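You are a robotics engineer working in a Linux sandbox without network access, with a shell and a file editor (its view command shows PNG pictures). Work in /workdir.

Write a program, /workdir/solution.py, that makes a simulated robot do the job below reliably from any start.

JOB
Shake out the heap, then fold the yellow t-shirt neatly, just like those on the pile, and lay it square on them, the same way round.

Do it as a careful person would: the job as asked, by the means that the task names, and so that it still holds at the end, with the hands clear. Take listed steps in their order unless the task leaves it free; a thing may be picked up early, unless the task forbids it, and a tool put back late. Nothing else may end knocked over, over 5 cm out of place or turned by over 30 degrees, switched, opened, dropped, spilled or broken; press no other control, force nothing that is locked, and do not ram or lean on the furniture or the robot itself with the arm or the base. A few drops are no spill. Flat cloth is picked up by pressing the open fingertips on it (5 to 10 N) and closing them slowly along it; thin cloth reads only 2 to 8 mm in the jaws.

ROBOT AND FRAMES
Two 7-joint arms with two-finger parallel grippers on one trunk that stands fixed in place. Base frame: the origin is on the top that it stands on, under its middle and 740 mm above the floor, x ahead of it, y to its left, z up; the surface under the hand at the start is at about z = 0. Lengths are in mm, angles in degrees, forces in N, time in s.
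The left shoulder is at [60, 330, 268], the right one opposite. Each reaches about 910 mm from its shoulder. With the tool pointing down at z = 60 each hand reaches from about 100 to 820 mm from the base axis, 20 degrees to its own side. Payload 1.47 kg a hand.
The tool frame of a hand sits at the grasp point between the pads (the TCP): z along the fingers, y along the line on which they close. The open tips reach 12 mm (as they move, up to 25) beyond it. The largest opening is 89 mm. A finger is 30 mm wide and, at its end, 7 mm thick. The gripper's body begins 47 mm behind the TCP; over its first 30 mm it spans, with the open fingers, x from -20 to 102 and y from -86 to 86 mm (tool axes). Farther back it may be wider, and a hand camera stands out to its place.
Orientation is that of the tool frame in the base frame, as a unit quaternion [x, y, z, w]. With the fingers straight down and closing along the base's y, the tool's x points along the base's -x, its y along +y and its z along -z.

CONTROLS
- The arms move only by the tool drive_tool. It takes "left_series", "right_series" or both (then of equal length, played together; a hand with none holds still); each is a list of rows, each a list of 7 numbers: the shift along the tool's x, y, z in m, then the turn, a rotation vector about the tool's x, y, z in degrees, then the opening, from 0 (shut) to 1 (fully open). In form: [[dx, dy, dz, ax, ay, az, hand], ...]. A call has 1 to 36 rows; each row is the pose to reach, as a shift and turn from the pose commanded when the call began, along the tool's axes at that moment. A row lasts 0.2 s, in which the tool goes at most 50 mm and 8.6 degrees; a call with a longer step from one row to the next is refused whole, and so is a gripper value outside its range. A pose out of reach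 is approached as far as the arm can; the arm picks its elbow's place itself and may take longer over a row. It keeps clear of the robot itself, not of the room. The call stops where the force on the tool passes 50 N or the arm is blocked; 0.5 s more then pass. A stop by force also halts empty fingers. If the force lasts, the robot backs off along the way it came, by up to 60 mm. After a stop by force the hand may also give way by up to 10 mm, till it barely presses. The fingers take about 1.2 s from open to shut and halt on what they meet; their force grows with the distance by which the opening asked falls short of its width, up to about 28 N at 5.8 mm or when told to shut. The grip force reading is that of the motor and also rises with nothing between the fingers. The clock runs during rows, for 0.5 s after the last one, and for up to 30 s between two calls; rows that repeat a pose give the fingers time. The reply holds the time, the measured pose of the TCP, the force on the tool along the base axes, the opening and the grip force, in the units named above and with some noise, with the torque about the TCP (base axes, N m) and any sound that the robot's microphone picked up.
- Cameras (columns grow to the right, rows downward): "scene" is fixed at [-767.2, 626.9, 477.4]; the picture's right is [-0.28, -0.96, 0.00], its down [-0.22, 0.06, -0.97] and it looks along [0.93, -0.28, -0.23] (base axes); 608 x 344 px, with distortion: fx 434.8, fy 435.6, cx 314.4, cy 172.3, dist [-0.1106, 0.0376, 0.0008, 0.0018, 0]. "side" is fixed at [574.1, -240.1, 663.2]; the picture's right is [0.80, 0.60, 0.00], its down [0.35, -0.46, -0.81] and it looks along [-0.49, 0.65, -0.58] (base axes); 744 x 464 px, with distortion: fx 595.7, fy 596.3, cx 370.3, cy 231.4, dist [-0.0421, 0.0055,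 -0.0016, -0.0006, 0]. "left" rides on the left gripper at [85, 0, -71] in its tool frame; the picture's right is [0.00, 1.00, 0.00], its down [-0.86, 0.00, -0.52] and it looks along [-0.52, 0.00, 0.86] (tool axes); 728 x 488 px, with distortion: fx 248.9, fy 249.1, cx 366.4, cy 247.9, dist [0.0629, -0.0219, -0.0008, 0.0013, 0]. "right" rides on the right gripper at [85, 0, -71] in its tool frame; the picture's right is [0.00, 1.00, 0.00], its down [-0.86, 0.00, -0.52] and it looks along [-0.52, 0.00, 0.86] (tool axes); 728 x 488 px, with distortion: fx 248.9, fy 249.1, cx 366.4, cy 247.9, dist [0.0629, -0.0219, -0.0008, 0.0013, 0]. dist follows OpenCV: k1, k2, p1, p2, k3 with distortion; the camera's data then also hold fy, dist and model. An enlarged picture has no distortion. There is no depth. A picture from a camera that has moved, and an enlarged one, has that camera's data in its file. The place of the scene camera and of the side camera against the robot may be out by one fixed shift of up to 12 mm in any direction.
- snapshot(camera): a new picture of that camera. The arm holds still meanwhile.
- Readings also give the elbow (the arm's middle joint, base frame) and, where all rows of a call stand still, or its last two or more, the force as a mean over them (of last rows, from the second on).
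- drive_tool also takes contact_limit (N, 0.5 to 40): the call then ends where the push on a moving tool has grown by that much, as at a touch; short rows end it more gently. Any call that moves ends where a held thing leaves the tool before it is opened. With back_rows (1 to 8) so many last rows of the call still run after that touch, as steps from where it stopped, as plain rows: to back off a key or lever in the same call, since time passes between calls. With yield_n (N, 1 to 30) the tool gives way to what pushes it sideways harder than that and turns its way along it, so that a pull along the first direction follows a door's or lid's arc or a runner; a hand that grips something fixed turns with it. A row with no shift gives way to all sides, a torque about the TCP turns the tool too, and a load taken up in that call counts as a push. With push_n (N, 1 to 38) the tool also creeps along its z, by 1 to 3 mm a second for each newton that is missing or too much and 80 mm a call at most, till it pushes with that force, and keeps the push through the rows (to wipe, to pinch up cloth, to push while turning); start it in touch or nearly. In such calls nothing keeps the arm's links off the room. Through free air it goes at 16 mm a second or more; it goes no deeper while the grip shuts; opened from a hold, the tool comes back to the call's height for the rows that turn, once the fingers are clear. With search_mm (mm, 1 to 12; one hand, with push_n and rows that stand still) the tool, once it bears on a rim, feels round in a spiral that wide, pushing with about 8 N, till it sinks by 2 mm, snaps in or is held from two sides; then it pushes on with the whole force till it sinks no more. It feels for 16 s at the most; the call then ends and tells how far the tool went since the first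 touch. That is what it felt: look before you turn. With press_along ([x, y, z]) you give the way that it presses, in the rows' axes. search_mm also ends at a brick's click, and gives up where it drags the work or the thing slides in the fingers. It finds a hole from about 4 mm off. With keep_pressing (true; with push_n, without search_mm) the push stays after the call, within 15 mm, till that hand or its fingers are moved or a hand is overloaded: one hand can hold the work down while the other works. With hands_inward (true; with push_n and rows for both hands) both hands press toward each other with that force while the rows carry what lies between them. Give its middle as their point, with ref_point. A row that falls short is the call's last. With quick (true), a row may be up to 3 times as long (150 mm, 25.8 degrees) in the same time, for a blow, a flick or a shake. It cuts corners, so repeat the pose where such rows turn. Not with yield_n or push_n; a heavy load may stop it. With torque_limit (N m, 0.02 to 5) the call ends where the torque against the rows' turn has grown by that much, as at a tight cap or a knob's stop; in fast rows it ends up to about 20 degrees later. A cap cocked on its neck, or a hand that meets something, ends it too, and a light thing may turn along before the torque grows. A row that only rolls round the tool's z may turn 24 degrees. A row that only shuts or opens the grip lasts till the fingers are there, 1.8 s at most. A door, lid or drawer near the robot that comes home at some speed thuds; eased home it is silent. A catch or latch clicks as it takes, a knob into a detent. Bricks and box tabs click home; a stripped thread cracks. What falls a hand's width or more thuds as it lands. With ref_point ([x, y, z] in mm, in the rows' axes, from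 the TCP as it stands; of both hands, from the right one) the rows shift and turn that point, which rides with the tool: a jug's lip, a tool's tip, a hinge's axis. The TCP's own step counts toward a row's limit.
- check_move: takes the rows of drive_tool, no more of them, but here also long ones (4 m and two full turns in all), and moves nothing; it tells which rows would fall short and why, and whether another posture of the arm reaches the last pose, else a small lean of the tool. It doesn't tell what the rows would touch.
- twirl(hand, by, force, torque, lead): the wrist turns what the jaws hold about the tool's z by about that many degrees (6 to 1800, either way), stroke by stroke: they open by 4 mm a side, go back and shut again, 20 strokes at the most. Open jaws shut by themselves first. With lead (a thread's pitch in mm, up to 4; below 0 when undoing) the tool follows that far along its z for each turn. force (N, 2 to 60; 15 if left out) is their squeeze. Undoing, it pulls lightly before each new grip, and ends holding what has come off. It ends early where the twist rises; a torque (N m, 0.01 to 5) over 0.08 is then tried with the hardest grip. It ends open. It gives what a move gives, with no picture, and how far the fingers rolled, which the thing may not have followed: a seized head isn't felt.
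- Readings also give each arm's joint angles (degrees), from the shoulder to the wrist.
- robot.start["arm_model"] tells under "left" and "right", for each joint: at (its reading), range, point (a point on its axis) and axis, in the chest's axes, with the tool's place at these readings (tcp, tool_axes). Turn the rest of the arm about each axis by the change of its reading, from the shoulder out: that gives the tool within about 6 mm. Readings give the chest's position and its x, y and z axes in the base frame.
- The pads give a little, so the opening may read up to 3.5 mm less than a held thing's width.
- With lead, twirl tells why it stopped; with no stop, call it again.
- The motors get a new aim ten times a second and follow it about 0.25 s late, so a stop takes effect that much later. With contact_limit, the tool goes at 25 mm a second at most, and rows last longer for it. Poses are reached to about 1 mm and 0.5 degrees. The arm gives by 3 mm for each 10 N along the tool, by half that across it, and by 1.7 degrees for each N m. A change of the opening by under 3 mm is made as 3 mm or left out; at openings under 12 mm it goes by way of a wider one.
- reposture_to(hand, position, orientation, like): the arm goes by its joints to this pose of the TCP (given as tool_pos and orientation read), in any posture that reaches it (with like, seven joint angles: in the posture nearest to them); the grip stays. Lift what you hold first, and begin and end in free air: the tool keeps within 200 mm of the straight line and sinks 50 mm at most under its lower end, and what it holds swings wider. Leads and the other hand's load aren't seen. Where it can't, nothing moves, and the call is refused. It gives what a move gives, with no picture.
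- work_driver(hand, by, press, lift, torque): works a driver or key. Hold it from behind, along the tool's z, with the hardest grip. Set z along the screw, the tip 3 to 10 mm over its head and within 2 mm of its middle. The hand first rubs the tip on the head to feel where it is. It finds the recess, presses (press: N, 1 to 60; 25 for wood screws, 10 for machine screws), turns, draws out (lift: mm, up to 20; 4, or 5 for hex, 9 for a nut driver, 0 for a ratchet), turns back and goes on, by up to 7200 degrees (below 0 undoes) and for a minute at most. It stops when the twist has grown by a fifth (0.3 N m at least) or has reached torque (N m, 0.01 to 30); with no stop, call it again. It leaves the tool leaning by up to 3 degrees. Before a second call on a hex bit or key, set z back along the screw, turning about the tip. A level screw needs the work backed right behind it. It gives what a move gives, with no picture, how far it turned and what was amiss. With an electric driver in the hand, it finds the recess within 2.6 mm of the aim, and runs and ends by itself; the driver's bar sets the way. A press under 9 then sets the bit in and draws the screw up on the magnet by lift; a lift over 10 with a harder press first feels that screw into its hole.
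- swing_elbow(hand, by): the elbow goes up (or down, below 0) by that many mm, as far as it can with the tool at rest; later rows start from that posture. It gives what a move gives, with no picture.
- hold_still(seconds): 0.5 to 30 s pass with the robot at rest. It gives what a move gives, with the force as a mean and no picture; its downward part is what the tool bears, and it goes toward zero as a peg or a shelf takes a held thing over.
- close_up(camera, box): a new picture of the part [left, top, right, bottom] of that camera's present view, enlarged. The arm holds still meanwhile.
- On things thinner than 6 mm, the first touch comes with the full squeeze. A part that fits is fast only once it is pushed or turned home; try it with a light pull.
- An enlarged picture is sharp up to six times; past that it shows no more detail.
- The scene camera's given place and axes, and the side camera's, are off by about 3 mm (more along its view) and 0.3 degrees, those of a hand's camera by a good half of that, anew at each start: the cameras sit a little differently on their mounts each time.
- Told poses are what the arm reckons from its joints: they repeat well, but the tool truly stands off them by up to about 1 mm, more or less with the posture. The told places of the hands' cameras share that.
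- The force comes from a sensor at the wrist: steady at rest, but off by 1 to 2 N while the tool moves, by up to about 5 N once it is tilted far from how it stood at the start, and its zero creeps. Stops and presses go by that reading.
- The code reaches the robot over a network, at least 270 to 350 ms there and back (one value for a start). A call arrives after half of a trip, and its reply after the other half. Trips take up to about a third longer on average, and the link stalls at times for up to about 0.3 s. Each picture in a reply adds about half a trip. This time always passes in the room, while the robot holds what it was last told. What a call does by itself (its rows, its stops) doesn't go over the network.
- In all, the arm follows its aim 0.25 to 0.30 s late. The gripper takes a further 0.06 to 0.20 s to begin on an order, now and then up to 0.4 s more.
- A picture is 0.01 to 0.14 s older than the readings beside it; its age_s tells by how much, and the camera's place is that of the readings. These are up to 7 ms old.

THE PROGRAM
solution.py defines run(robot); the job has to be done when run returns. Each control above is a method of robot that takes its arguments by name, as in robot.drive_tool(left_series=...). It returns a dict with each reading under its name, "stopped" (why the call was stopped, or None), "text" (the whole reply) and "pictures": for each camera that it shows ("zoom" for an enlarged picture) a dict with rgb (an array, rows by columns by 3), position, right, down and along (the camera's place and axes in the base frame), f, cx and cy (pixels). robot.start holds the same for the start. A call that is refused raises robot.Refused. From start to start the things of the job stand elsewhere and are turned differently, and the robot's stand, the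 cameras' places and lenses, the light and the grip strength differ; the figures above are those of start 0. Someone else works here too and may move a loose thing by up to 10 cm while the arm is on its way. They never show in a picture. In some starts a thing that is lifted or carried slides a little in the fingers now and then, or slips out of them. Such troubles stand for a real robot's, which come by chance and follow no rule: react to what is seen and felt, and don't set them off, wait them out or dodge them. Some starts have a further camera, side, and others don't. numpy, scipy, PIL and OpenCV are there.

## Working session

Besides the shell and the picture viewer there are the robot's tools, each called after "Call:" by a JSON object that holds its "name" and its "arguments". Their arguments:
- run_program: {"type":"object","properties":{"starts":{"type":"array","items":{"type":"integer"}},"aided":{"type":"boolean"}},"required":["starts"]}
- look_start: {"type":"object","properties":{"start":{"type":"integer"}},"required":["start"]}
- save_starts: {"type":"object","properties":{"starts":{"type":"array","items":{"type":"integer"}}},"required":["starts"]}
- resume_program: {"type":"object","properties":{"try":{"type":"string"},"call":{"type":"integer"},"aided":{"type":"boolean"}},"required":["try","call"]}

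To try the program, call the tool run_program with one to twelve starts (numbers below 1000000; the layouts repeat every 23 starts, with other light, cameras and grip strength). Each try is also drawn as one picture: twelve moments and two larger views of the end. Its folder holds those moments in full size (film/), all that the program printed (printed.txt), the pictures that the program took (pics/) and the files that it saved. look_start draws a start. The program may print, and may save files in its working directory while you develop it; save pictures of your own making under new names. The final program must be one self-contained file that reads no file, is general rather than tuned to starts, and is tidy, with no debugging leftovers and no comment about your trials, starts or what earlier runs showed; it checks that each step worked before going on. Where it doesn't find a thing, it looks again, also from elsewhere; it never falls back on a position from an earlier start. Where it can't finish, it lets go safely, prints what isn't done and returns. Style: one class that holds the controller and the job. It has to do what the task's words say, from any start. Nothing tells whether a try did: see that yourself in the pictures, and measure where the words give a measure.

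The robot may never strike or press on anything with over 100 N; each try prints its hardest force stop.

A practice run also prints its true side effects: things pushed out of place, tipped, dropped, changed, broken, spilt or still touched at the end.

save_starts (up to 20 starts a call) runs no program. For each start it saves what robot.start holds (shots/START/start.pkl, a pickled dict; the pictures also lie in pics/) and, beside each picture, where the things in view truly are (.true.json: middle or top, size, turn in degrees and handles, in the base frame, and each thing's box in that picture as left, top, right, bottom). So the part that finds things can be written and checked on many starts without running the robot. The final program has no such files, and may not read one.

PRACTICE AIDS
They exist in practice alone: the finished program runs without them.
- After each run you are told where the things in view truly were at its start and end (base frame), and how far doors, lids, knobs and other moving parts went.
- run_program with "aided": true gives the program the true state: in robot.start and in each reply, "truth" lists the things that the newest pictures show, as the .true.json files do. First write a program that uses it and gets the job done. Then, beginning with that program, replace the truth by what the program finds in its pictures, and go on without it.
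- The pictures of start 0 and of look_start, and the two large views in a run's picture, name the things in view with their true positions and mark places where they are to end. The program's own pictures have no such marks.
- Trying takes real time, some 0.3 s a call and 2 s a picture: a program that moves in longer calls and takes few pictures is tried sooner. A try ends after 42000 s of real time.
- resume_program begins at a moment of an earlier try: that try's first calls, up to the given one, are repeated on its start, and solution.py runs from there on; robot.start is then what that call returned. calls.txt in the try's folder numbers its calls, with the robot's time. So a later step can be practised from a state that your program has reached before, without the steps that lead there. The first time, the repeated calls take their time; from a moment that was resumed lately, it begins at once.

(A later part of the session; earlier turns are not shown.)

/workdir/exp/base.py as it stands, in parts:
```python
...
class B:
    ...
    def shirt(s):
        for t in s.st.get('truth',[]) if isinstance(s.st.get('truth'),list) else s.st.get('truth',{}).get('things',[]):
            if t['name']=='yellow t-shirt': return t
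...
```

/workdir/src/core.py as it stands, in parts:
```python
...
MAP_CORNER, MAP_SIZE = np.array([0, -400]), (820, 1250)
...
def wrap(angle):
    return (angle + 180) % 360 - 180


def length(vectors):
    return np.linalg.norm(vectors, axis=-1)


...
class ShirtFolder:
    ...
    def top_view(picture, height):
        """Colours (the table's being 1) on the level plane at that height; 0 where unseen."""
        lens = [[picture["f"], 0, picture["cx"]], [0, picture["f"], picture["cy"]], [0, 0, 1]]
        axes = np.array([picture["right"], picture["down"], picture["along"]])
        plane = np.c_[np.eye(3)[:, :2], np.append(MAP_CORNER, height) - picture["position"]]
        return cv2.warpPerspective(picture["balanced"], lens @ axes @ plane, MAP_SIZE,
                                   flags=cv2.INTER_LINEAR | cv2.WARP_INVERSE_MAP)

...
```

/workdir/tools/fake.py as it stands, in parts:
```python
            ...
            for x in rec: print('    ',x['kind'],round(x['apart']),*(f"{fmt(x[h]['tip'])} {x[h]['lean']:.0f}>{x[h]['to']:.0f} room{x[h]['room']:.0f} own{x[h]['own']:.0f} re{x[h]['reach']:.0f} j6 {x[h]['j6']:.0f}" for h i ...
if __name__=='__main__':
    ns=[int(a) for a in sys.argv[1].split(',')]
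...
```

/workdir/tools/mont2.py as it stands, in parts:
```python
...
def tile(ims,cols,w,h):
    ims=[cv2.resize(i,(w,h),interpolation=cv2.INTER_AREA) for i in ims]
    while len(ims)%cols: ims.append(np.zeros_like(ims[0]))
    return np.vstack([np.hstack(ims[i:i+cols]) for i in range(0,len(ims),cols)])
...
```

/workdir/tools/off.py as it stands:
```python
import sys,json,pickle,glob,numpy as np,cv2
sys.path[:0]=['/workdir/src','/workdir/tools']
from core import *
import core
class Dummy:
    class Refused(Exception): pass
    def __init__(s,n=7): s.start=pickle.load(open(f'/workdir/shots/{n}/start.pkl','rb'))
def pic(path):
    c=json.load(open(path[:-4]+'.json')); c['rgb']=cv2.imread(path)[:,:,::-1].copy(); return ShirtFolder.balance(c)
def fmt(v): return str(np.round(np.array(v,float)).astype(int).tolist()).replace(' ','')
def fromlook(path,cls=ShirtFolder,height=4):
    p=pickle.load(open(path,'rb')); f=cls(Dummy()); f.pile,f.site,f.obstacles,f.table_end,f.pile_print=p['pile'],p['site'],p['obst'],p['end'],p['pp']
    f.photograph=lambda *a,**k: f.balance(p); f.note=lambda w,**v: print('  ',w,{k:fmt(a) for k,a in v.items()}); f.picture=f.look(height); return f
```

View /workdir/viz/a.jpg

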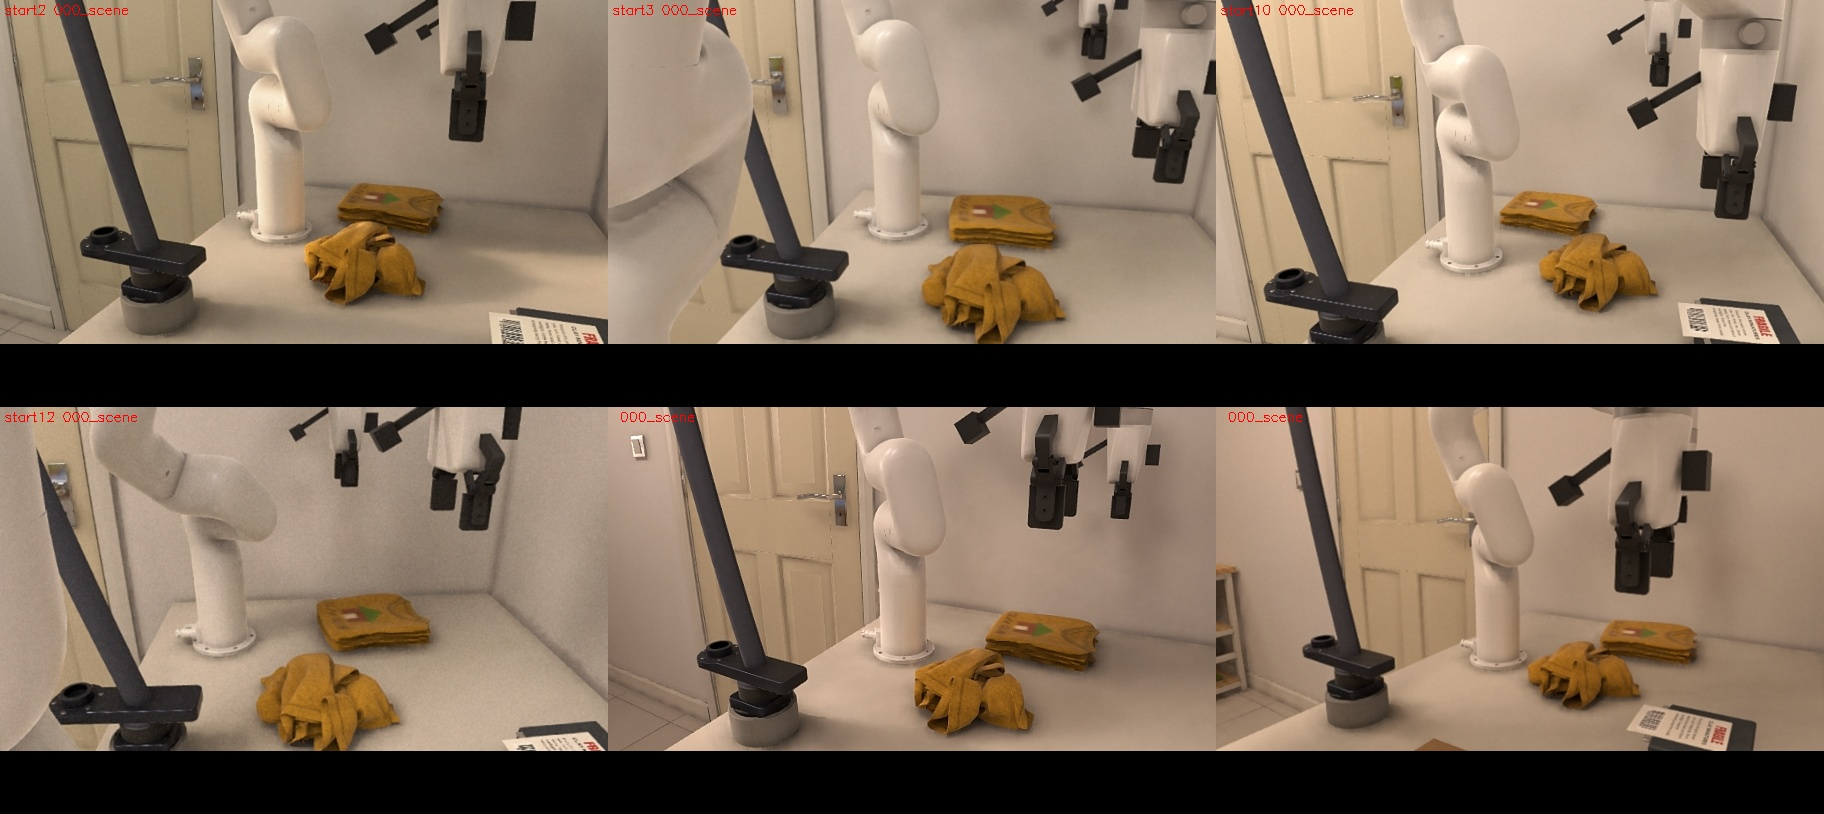

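```bash
cd /workdir; for s in 2 3 10 12; do grep -B1 -A1 contact_limit runs/027_start$s/log.txt | cut -c1-95 | sed -E 's/ \[[-0-9,]+.*//' | grep -v '^--' | paste - - - | sed -E 's/\[[0-9]+ [0-9]+s r[0-9]+\] +//g'; done; grep -n "contact" runs/027_start2/calls.txt | head -3 | cut -c1-300; sed -n 25,62p runs/027_start2/log.txt | cut -c1-150
```

```text
l[512,396,446]t1 F0 w4.8 r[549,27,445]t16 F1 w4.4	l[510,410,445]t1 F3 w4.8 r[550,14,444]t16 F3 w4.4	l[510,409,445]t1 F2 w4.8 r[549,13,445]t16 F3 w4.4
l[513,362,446]t0 F1 w3.6 r[543,59,444]t17 F1 w4.0	l[511,373,445]t0 F3 w3.6 r[543,48,443]t17 F3 w4.0	l[511,373,446]t0 F2 w3.6 r[544,48,444]t17 F3 w4.0
l[508,394,447]t0 F1 w4.4 r[548,25,445]t16 F1 w4.8	l[507,408,446]t0 F1 w4.4 r[549,12,445]t15 F2 w4.8	l[507,408,447]t0 F1 w4.4 r[549,11,446]t16 F2 w4.8
l[470,290,444]t0 F3 w5.6 r[554,-31,443]t10 F2 w2.3	l[466,301,444]t0 F4 w6.0 r[555,-42,443]t10 F4 w2.3	l[466,301,444]t0 F4 w6.0 r[556,-42,443]t11 F4 w2.3
l[476,278,447]t0 F4 w6.4 r[547,-15,444]t11 F3 w4.0	l[474,284,447]t1 F5 w6.4 r[548,-20,445]t11 F4 w4.0	l[474,284,446]t0 F5 w6.4 r[549,-20,446]t11 F5 w4.0
l[478,482,446]t0 F1 w4.0 r[534,160,443]t28 F2 w6.5	l[476,497,447]t0 F3 w4.0 r[536,145,444]t28 F4 w6.5	l[475,497,446]t0 F3 w4.0 r[535,145,445]t28 F4 w6.5
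l[481,466,447]t0 F0 w3.7 r[531,175,442]t28 F2 w6.5	l[475,493,447]t0 F2 w3.7 r[536,148,442]t28 F3 w6.8	l[475,493,447]t0 F3 w3.7 r[536,146,444]t28 F3 w6.8
l[481,475,444]t0 F1 w3.7 r[534,171,444]t28 F2 w5.3	l[477,501,444]t1 F4 w3.7 r[536,146,444]t28 F5 w5.3	l[476,501,444]t0 F4 w3.7 r[538,145,444]t28 F4 w5.3
l[406,260,445]t0 F1 w4.5 r[506,-41,443]t4 F2 w7.0	l[402,271,446]t0 F4 w4.5 r[508,-50,443]t4 F4 w7.7	l[401,270,445]t0 F4 w4.5 r[509,-50,444]t5 F4 w7.7
l[402,264,446]t0 F0 w5.1 r[507,-45,445]t5 F1 w3.8	l[394,290,446]t0 F3 w5.1 r[515,-71,445]t5 F3 w3.8	l[394,291,446]t0 F3 w5.1 r[515,-70,445]t5 F3 w3.8
l[412,244,445]t0 F2 w3.8 r[502,-25,444]t4 F2 w3.8	l[409,253,446]t0 F3 w3.8 r[504,-30,444]t4 F3 w3.8	l[409,253,445]t0 F3 w3.8 r[504,-30,444]t5 F4 w3.8
[23 55s r369]   l[258,121,190]t1 F0 w88.8 r[350,-300,300]t0 F0 w88.8 [43,-36,3,151,2,65,45] [5,-37,0,134,0,83,5] drive  
[24 56s r371]   l[421,207,380]t12 F0 w88.8 r[350,-300,300]t0 F0 w88.8 [19,-27,2,117,-3,79,21] [5,-37,0,134,0,83,5] repos  
[25 56s r371] # look v03_look area=48.0 print=1.0
[25 56s r371] # truth own=[[283,144,2],[326,127,2],[468,140,1],[373,251,1]] neck=[544,151,10] open=0.3 top=56.0 box=[[231,95],[556,119],[513,237],[227
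[25 56s r371] # >> shake_by_tip 
[25 56s r372] # pinch g={l:([535,133,0] [0,0] 60.0)}
[26 60s r374]   l[527,132,190]t0 F0 w88.8 r[350,-300,300]t0 F0 w88.8 [21,8,2,110,0,62,83] [5,-37,0,134,0,83,5] repos  
[27 62s r375]   l[535,133,95]t0 F0 w39.6 r[350,-300,300]t0 F0 w88.8 [21,16,2,116,-1,48,83] [5,-37,0,134,0,83,5] drive  
[28 64s r379]   l[536,133,7]t0 F0 w39.6 r[350,-300,300]t0 F0 w88.8 [21,26,1,118,-1,36,84] [5,-37,0,134,0,83,5] drive  
[29 67s r418]   l[537,132,5]t0 F7 w4.0 r[350,-300,300]t0 F0 w88.8 [21,26,1,118,-1,35,83] [5,-37,0,134,0,83,5] drive push_n 
[30 72s r483]   l[278,113,565]t1 F1 w3.6 r[350,-300,300]t0 F0 w88.8 [14,-9,24,60,5,128,40] [5,-37,0,134,0,83,5] drive  
[31 76s r522]   l[278,113,566]t0 F1 w3.6 r[350,-300,300]t0 F0 w88.8 [13,-9,24,60,5,128,40] [5,-37,0,134,0,83,5] drive quick 
[32 81s r588]   l[657,279,20]t30 F0 w3.6 r[350,-300,300]t0 F0 w88.8 [12,30,-9,126,-15,-6,20] [5,-37,0,134,0,83,5] drive  
[33 82s r604]   l[656,279,20]t30 F0 w21.6 r[350,-300,300]t0 F0 w88.8 [11,30,-8,126,-15,-6,20] [5,-37,0,134,0,83,5] drive  
[34 84s r616]   l[678,281,64]t40 F1 w21.6 r[350,-300,300]t0 F0 w88.8 [20,28,-17,129,-12,-16,20] [5,-37,0,134,0,83,5] drive  
[35 86s r617]   l[678,282,134]t40 F0 w21.6 r[350,-300,300]t0 F0 w88.8 [20,17,-18,129,-13,-6,19] [5,-37,0,134,0,83,5] drive  
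[36 88s r619]   l[527,282,191]t0 F0 w88.8 r[350,-300,300]t0 F0 w88.8 [6,1,0,118,0,61,6] [5,-37,0,134,0,83,5] drive  
[37 90s r621]   l[420,208,380]t12 F1 w88.8 r[350,-300,300]t0 F0 w88.8 [19,-28,2,118,-4,79,21] [5,-37,0,134,0,83,5] repos  
[38 90s r621] # look v04_look area=57.8 print=1.0
[38 90s r621] # truth own=[[291,120,2],[331,140,7],[587,213,1],[556,190,1]] neck=[685,293,18] open=0.4 top=46.0 box=[[324,76],[682,259],[680,298],[248
[38 90s r621] # >> shake_by_diagonal 
[38 90s r622] # pinch g={l:([670,280,0] [0,0] 0.0) r:([273,155,0] [0,0] -90.0)}
[39 93s r623]   l[526,280,190]t0 F0 w88.8 r[350,-300,300]t0 F0 w88.8 [7,1,-1,119,0,61,6] [5,-37,0,134,0,83,5] repos  
[40 97s r626]   l[526,280,190]t0 F0 w88.8 r[272,156,190]t0 F0 w88.8 [7,1,-1,119,0,61,6] [64,12,2,104,-1,64,157] repos  
[41 100s r628]   l[671,279,96]t40 F0 w40.4 r[273,155,95]t0 F0 w40.0 [20,22,-16,131,-10,-12,17] [64,19,3,112,-1,50,157] drive  
[42 101s r634]   l[670,280,15]t40 F1 w40.4 r[273,156,7]t0 F1 w40.0 [19,36,-16,129,-7,-23,18] [64,28,2,114,-2,38,158] drive  
[43 104s r679]   l[677,279,13]t41 F7 w4.8 r[276,158,5]t1 F9 w4.0 [19,37,-16,128,-7,-24,18] [64,28,2,115,-2,36,158] drive push_n 
[44 110s r758]   l[665,136,384]t34 F1 w4.0 r[276,-16,387]t1 F1 w4.0 [34,5,-14,96,-14,48,28] [46,-16,8,103,2,94,54] drive  
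[45 113s r794]   l[665,136,385]t34 F1 w4.0 r[276,-16,387]t1 F1 w4.0 [33,5,-12,96,-15,48,28] [47,-16,7,103,2,94,54] drive quick 
[46 118s r858]   l[642,323,30]t25 F1 w4.0 r[247,191,30]t0 F0 w4.0 [2,25,-1,127,1,2,0] [59,30,13,108,-9,43,76] drive  
[47 119s r877]   l[643,322,30]t25 F0 w22.0 r[247,191,29]t0 F0 w22.0 [2,25,-1,127,1,3,0] [59,30,12,108,-9,43,76] drive  
[48 121s r891]   l[642,322,75]t25 F0 w22.0 r[247,191,75]t0 F0 w22.0 [3,19,-2,127,0,9,1] [58,25,14,107,-8,49,75] drive  
[49 123s r896]   l[643,323,145]t25 F0 w22.0 r[247,191,145]t0 F0 w22.0 [3,10,-2,125,0,19,0] [58,20,14,102,-6,59,74] drive  
[50 125s r897]   l[526,322,191]t0 F1 w88.8 r[246,191,191]t0 F0 w88.4 [3,0,-2,119,0,60,1] [57,17,15,98,-5,66,73] drive  
[51 128s r899]   l[526,322,190]t0 F1 w88.8 r[349,-301,300]t0 F0 w88.4 [3,0,-2,119,0,60,1] [6,-37,0,134,0,83,6] repos  
[52 129s r901]   l[420,207,380]t12 F1 w88.8 r[350,-300,300]t0 F1 w88.4 [19,-28,2,118,-4,78,22] [6,-37,0,134,0,83,6] repos  
[53 129s r901] # look v05_look area=57.8 print=1.0
[53 129s r901] # truth own=[[245,160,5],[300,152,9],[572,239,1],[497,174,1]] neck=[653,343,12] open=0.4 top=48.0 box=[[300,83],[630,236],[658,346],[22
```

```bash
cd /workdir; cat > tools/corners.py <<'E'
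import sys,re,os; sys.path.insert(0,'/workdir/tools')
from off import *
from scipy.ndimage import gaussian_filter1d as G1, uniform_filter1d as U1, map_coordinates as MC, maximum_filter1d as M1, minimum_filter1d as m1
def truth(f):
    L=open(os.path.dirname(f)+'/log.txt').read().split('\n'); tag=os.path.basename(f)[:-4]
    for i,l in enumerate(L):
        if '# look '+tag in l and 'truth own' in L[i+1]:
            return np.array(eval(re.search(r'own=(\S+)',L[i+1])[1])+[eval(re.search(r'neck=(\S+)',L[i+1])[1])])
def trace(f):
    o=f.outline.astype(float); o=G1(o,1.5,axis=0,mode='wrap'); o=np.r_[o,o[:1]]
    s=np.r_[0,np.cumsum(length(np.diff(o,axis=0)))]; t=np.arange(0,s[-1],1.0)
    p=np.c_[np.interp(t,s,o[:,0]),np.interp(t,s,o[:,1])]
    if cv2.contourArea(p.astype(np.float32),True)<0: p=p[::-1]
    return p
def stitch(f,p):
    v=f.top_view(f.picture,4); g=np.log(v[...,0]+v[...,1]+0.01)
    t=np.roll(p,-10,0)-np.roll(p,10,0); t/=length(t)[:,None]; n=t[:,::-1]*(-1,1)
    best=np.zeros(len(p)); off=np.zeros(len(p))
    d=np.arange(4,31); a=np.arange(-12,13,2)
    for tilt in (-0.15,-0.07,0,0.07,0.15):
        q=p[:,None,None]+n[:,None,None]*(d[:,None]+tilt*a)[None,:,:,None]+t[:,None,None]*a[None,None,:,None]-MAP_CORNER
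        S=MC(g,[q[...,1],q[...,0]],order=1)   # s,d,a
        lo,mid,hi=S[:,:-8],S[:,4:-4],S[:,8:]
        dip=(lo+hi)/2-mid
        r=np.quantile(dip,0.25,axis=2)-np.abs((lo-hi).mean(axis=2))/2
        r=r[:,3:13]
        b=r.max(1); off=np.where(b>best,r.argmax(1)+11,off); best=np.maximum(best,b)
    return best,off
def draw(f,path,extra):
    v=f.top_view(f.picture,4); k=150/np.median(v[f.shirt][:,0])*1.25
    im=np.ascontiguousarray(np.clip(v*k,0,255).astype(np.uint8)[:,:,::-1]); P=lambda p:tuple(np.round(np.asarray(p[:2])-MAP_CORNER).astype(int).tolist())
    extra(im,P); T=truth(path)
    if T is not None:
        for c,col in zip(T,[(0,0,255)]*2+[(255,0,0)]*2+[(0,160,0)]): cv2.circle(im,P(c),7,col,2 if c[2]<3.5 else 1)
    y=int(f.outline[:,1].min()+f.outline[:,1].max())//2+400
    im=np.ascontiguousarray(np.swapaxes(im[y-210:y+210,150:710],0,1)[::-1,::-1]); cv2.putText(im,path[5:8]+path[14:-9],(3,14),0,0.5,(0,0,200),1); return im
def grid(ims,cols,out='/workdir/viz/a.jpg',scale=0.75):
    while len(ims)%cols: ims.append(ims[0]*0)
    cv2.imwrite(out,cv2.resize(np.vstack([np.hstack(ims[i:i+cols]) for i in range(0,len(ims),cols)]),None,fx=scale,fy=scale,interpolation=cv2.INTER_AREA))
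if __name__=='__main__':
    ims=[]
    for path in sys.argv[1:]:
        f=fromlook(path); p=trace(f); b,off=stitch(f,p)
        def ex(im,P):
            for q,r in zip(p,b):
                if r>0.025: cv2.circle(im,P(q),2 if r>0.045 else 1,(255,0,255) if r>0.045 else (255,255,0),-1)
        ims.append(draw(f,path,ex))
    grid(ims,6)
E
python3 tools/corners.py runs/027_start2/v{02,04,05,06,08,09,10,12,13}_look.pkl runs/027_start10/v{02,04,05,06,08,09,10,12,13}_look.pkl
```

```text
(no output)
```

View /workdir/viz/a.jpg

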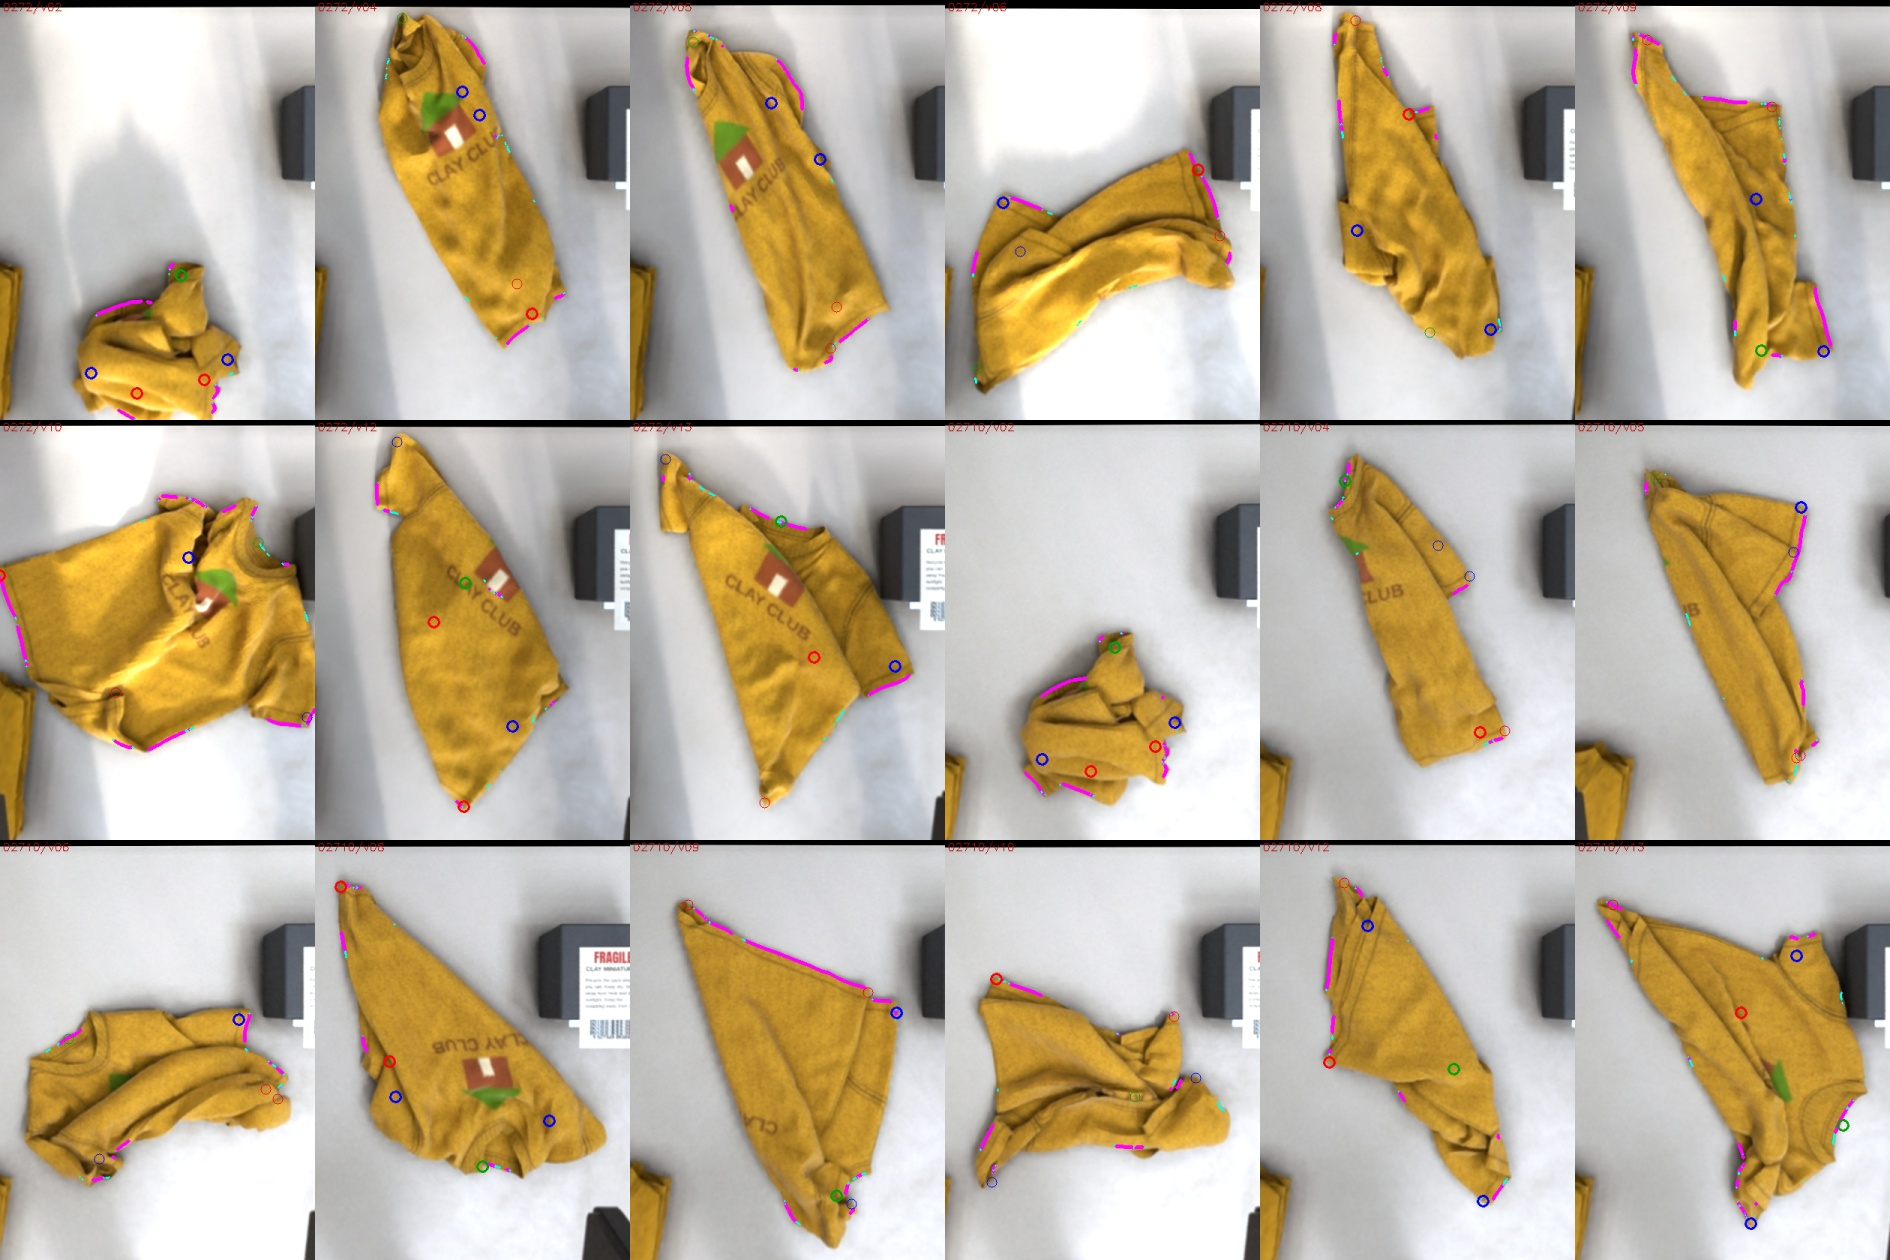

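```bash
cd /workdir; cat > tools/c2.py <<'E'
import sys; sys.path.insert(0,'/workdir/tools')
from corners import *
from scipy.signal import find_peaks
def feats(f):
    p=trace(f); N=len(p)
    v=f.top_view(f.picture,4); g=np.log(v[...,0]+v[...,1]+0.01)
    def S(q): q=q-MAP_CORNER; return MC(g,[q[...,1],q[...,0]],order=1)
    ang=lambda d:np.degrees(np.arctan2(d[:,1],d[:,0]))
    turn=wrap(ang(np.roll(p,-22,0)-p)-ang(p-np.roll(p,22,0)))
    pk=[i-N for i in find_peaks(np.tile(turn,3),height=42,distance=25)[0] if N<=i<2*N]
    out=[]
    for i in pk:
        sides=[]
        for sg in (1,-1):
            q=p[(i+sg*np.arange(6,36))%N]; c=q.mean(0); u,s,w=np.linalg.svd(q-c); t=w[0]*np.sign(w[0]@(q[-1]-q[0])); n=sg*t[::-1]*(-1,1)
            d=np.arange(4,27); a=np.arange(-14,15,2); best=(-1,0)
            for tilt in (-0.16,-0.08,0,0.08,0.16):
                I=S(c+n*(d[:,None]+tilt*a)[...,None]+t*a[None,:,None]); lo,mid,hi=I[:-8],I[4:-4],I[8:]
                r=(np.quantile((lo+hi)/2-mid,0.25,axis=1)-np.abs((lo-hi).mean(1))/2)[3:]
                best=max(best,(r.max(),r.argmax()+11))
            sides.append(dict(c=c,t=t,n=n,res=s[1]/np.sqrt(30),st=best[0],off=best[1]))
        sides.sort(key=lambda s:-s['st']); A,B=sides
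        angle=np.degrees(np.arccos(A['t']@B['t']))
        # smoothness behind the stitch
        q=p[i]+A['t']*np.arange(6,45,1.5)[:,None,None]+A['n']*np.arange(A['off']+5,50,1.5)[None,:,None]
        ins=cv2.erode(f.shirt.astype(np.uint8),np.ones((9,9)))[tuple(np.round(q-MAP_CORNER).astype(int).transpose(2,0,1)[::-1])]>0
        hp=cv2.GaussianBlur(g,(0,0),1)-cv2.medianBlur(g,5)*0-cv2.GaussianBlur(g,(0,0),2.5)
        h=MC(hp,[(q-MAP_CORNER)[...,1],(q-MAP_CORNER)[...,0]],order=1)[ins]
        out.append(dict(p=p[i],turn=turn[i],angle=angle,stA=A['st'],stB=B['st'],off=A['off'],resA=A['res'],resB=B['res'],rough=np.sqrt((h**2).mean()) if len(h)>30 else 0.05,ins=ins.mean(),A=A,B=B))
    return out
if __name__=='__main__':
    ims=[]; k=0
    for path in sys.argv[1:]:
        f=fromlook(path); T=truth(path); C=[c for c in feats(f)]
        for c in C:
            dH=length(T[:2,:2]-c['p']).min(); dS=length(T[2:4,:2]-c['p']).min(); dN=length(T[4,:2]-c['p'])
            if c['stA']<0.03 and dH>22 and dS>35: continue
            v=f.top_view(f.picture,4); kk=190/np.median(v[f.shirt][:,0])
            A=c['A']; M=np.c_[A['t']/1.6,A['n']/1.6,c['p']-MAP_CORNER-25*A['t']-20*A['n']]
            im=np.clip(cv2.warpAffine(v,M,(160,160),flags=cv2.INTER_CUBIC|cv2.WARP_INVERSE_MAP)*kk,0,255).astype(np.uint8)[:,:,::-1]
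            im=np.ascontiguousarray(np.vstack([im,np.full((28,160,3),255,np.uint8)]))
            lab='H' if dH<22 else 'S' if dS<35 else 's' if dS<105 else 'n' if dN<75 else '-'
            cv2.putText(im,f"{k}{lab} a{c['angle']:.0f} s{c['stA']*100:.0f}/{c['stB']*100:.0f} o{c['off']}",(1,171),0,0.42,(0,0,200) if lab in 'HS' else (0,0,0),1)
            cv2.putText(im,f"e{c['resA']:.1f}/{c['resB']:.1f} r{c['rough']*1000:.0f} i{c['ins']:.1f}",(1,185),0,0.42,(0,0,0),1); k+=1
            ims.append(im)
    grid(ims,12,scale=1)
E
python3 tools/c2.py runs/027_start2/v{03,06,08,09,10,13}_look.pkl runs/027_start10/v{03,05,09,10,12,13}_look.pkl runs/027_start3/v{03,06,09,10}_look.pkl runs/027_start12/v{03,08,10,12}_look.pkl
```

```text
(no output)
```

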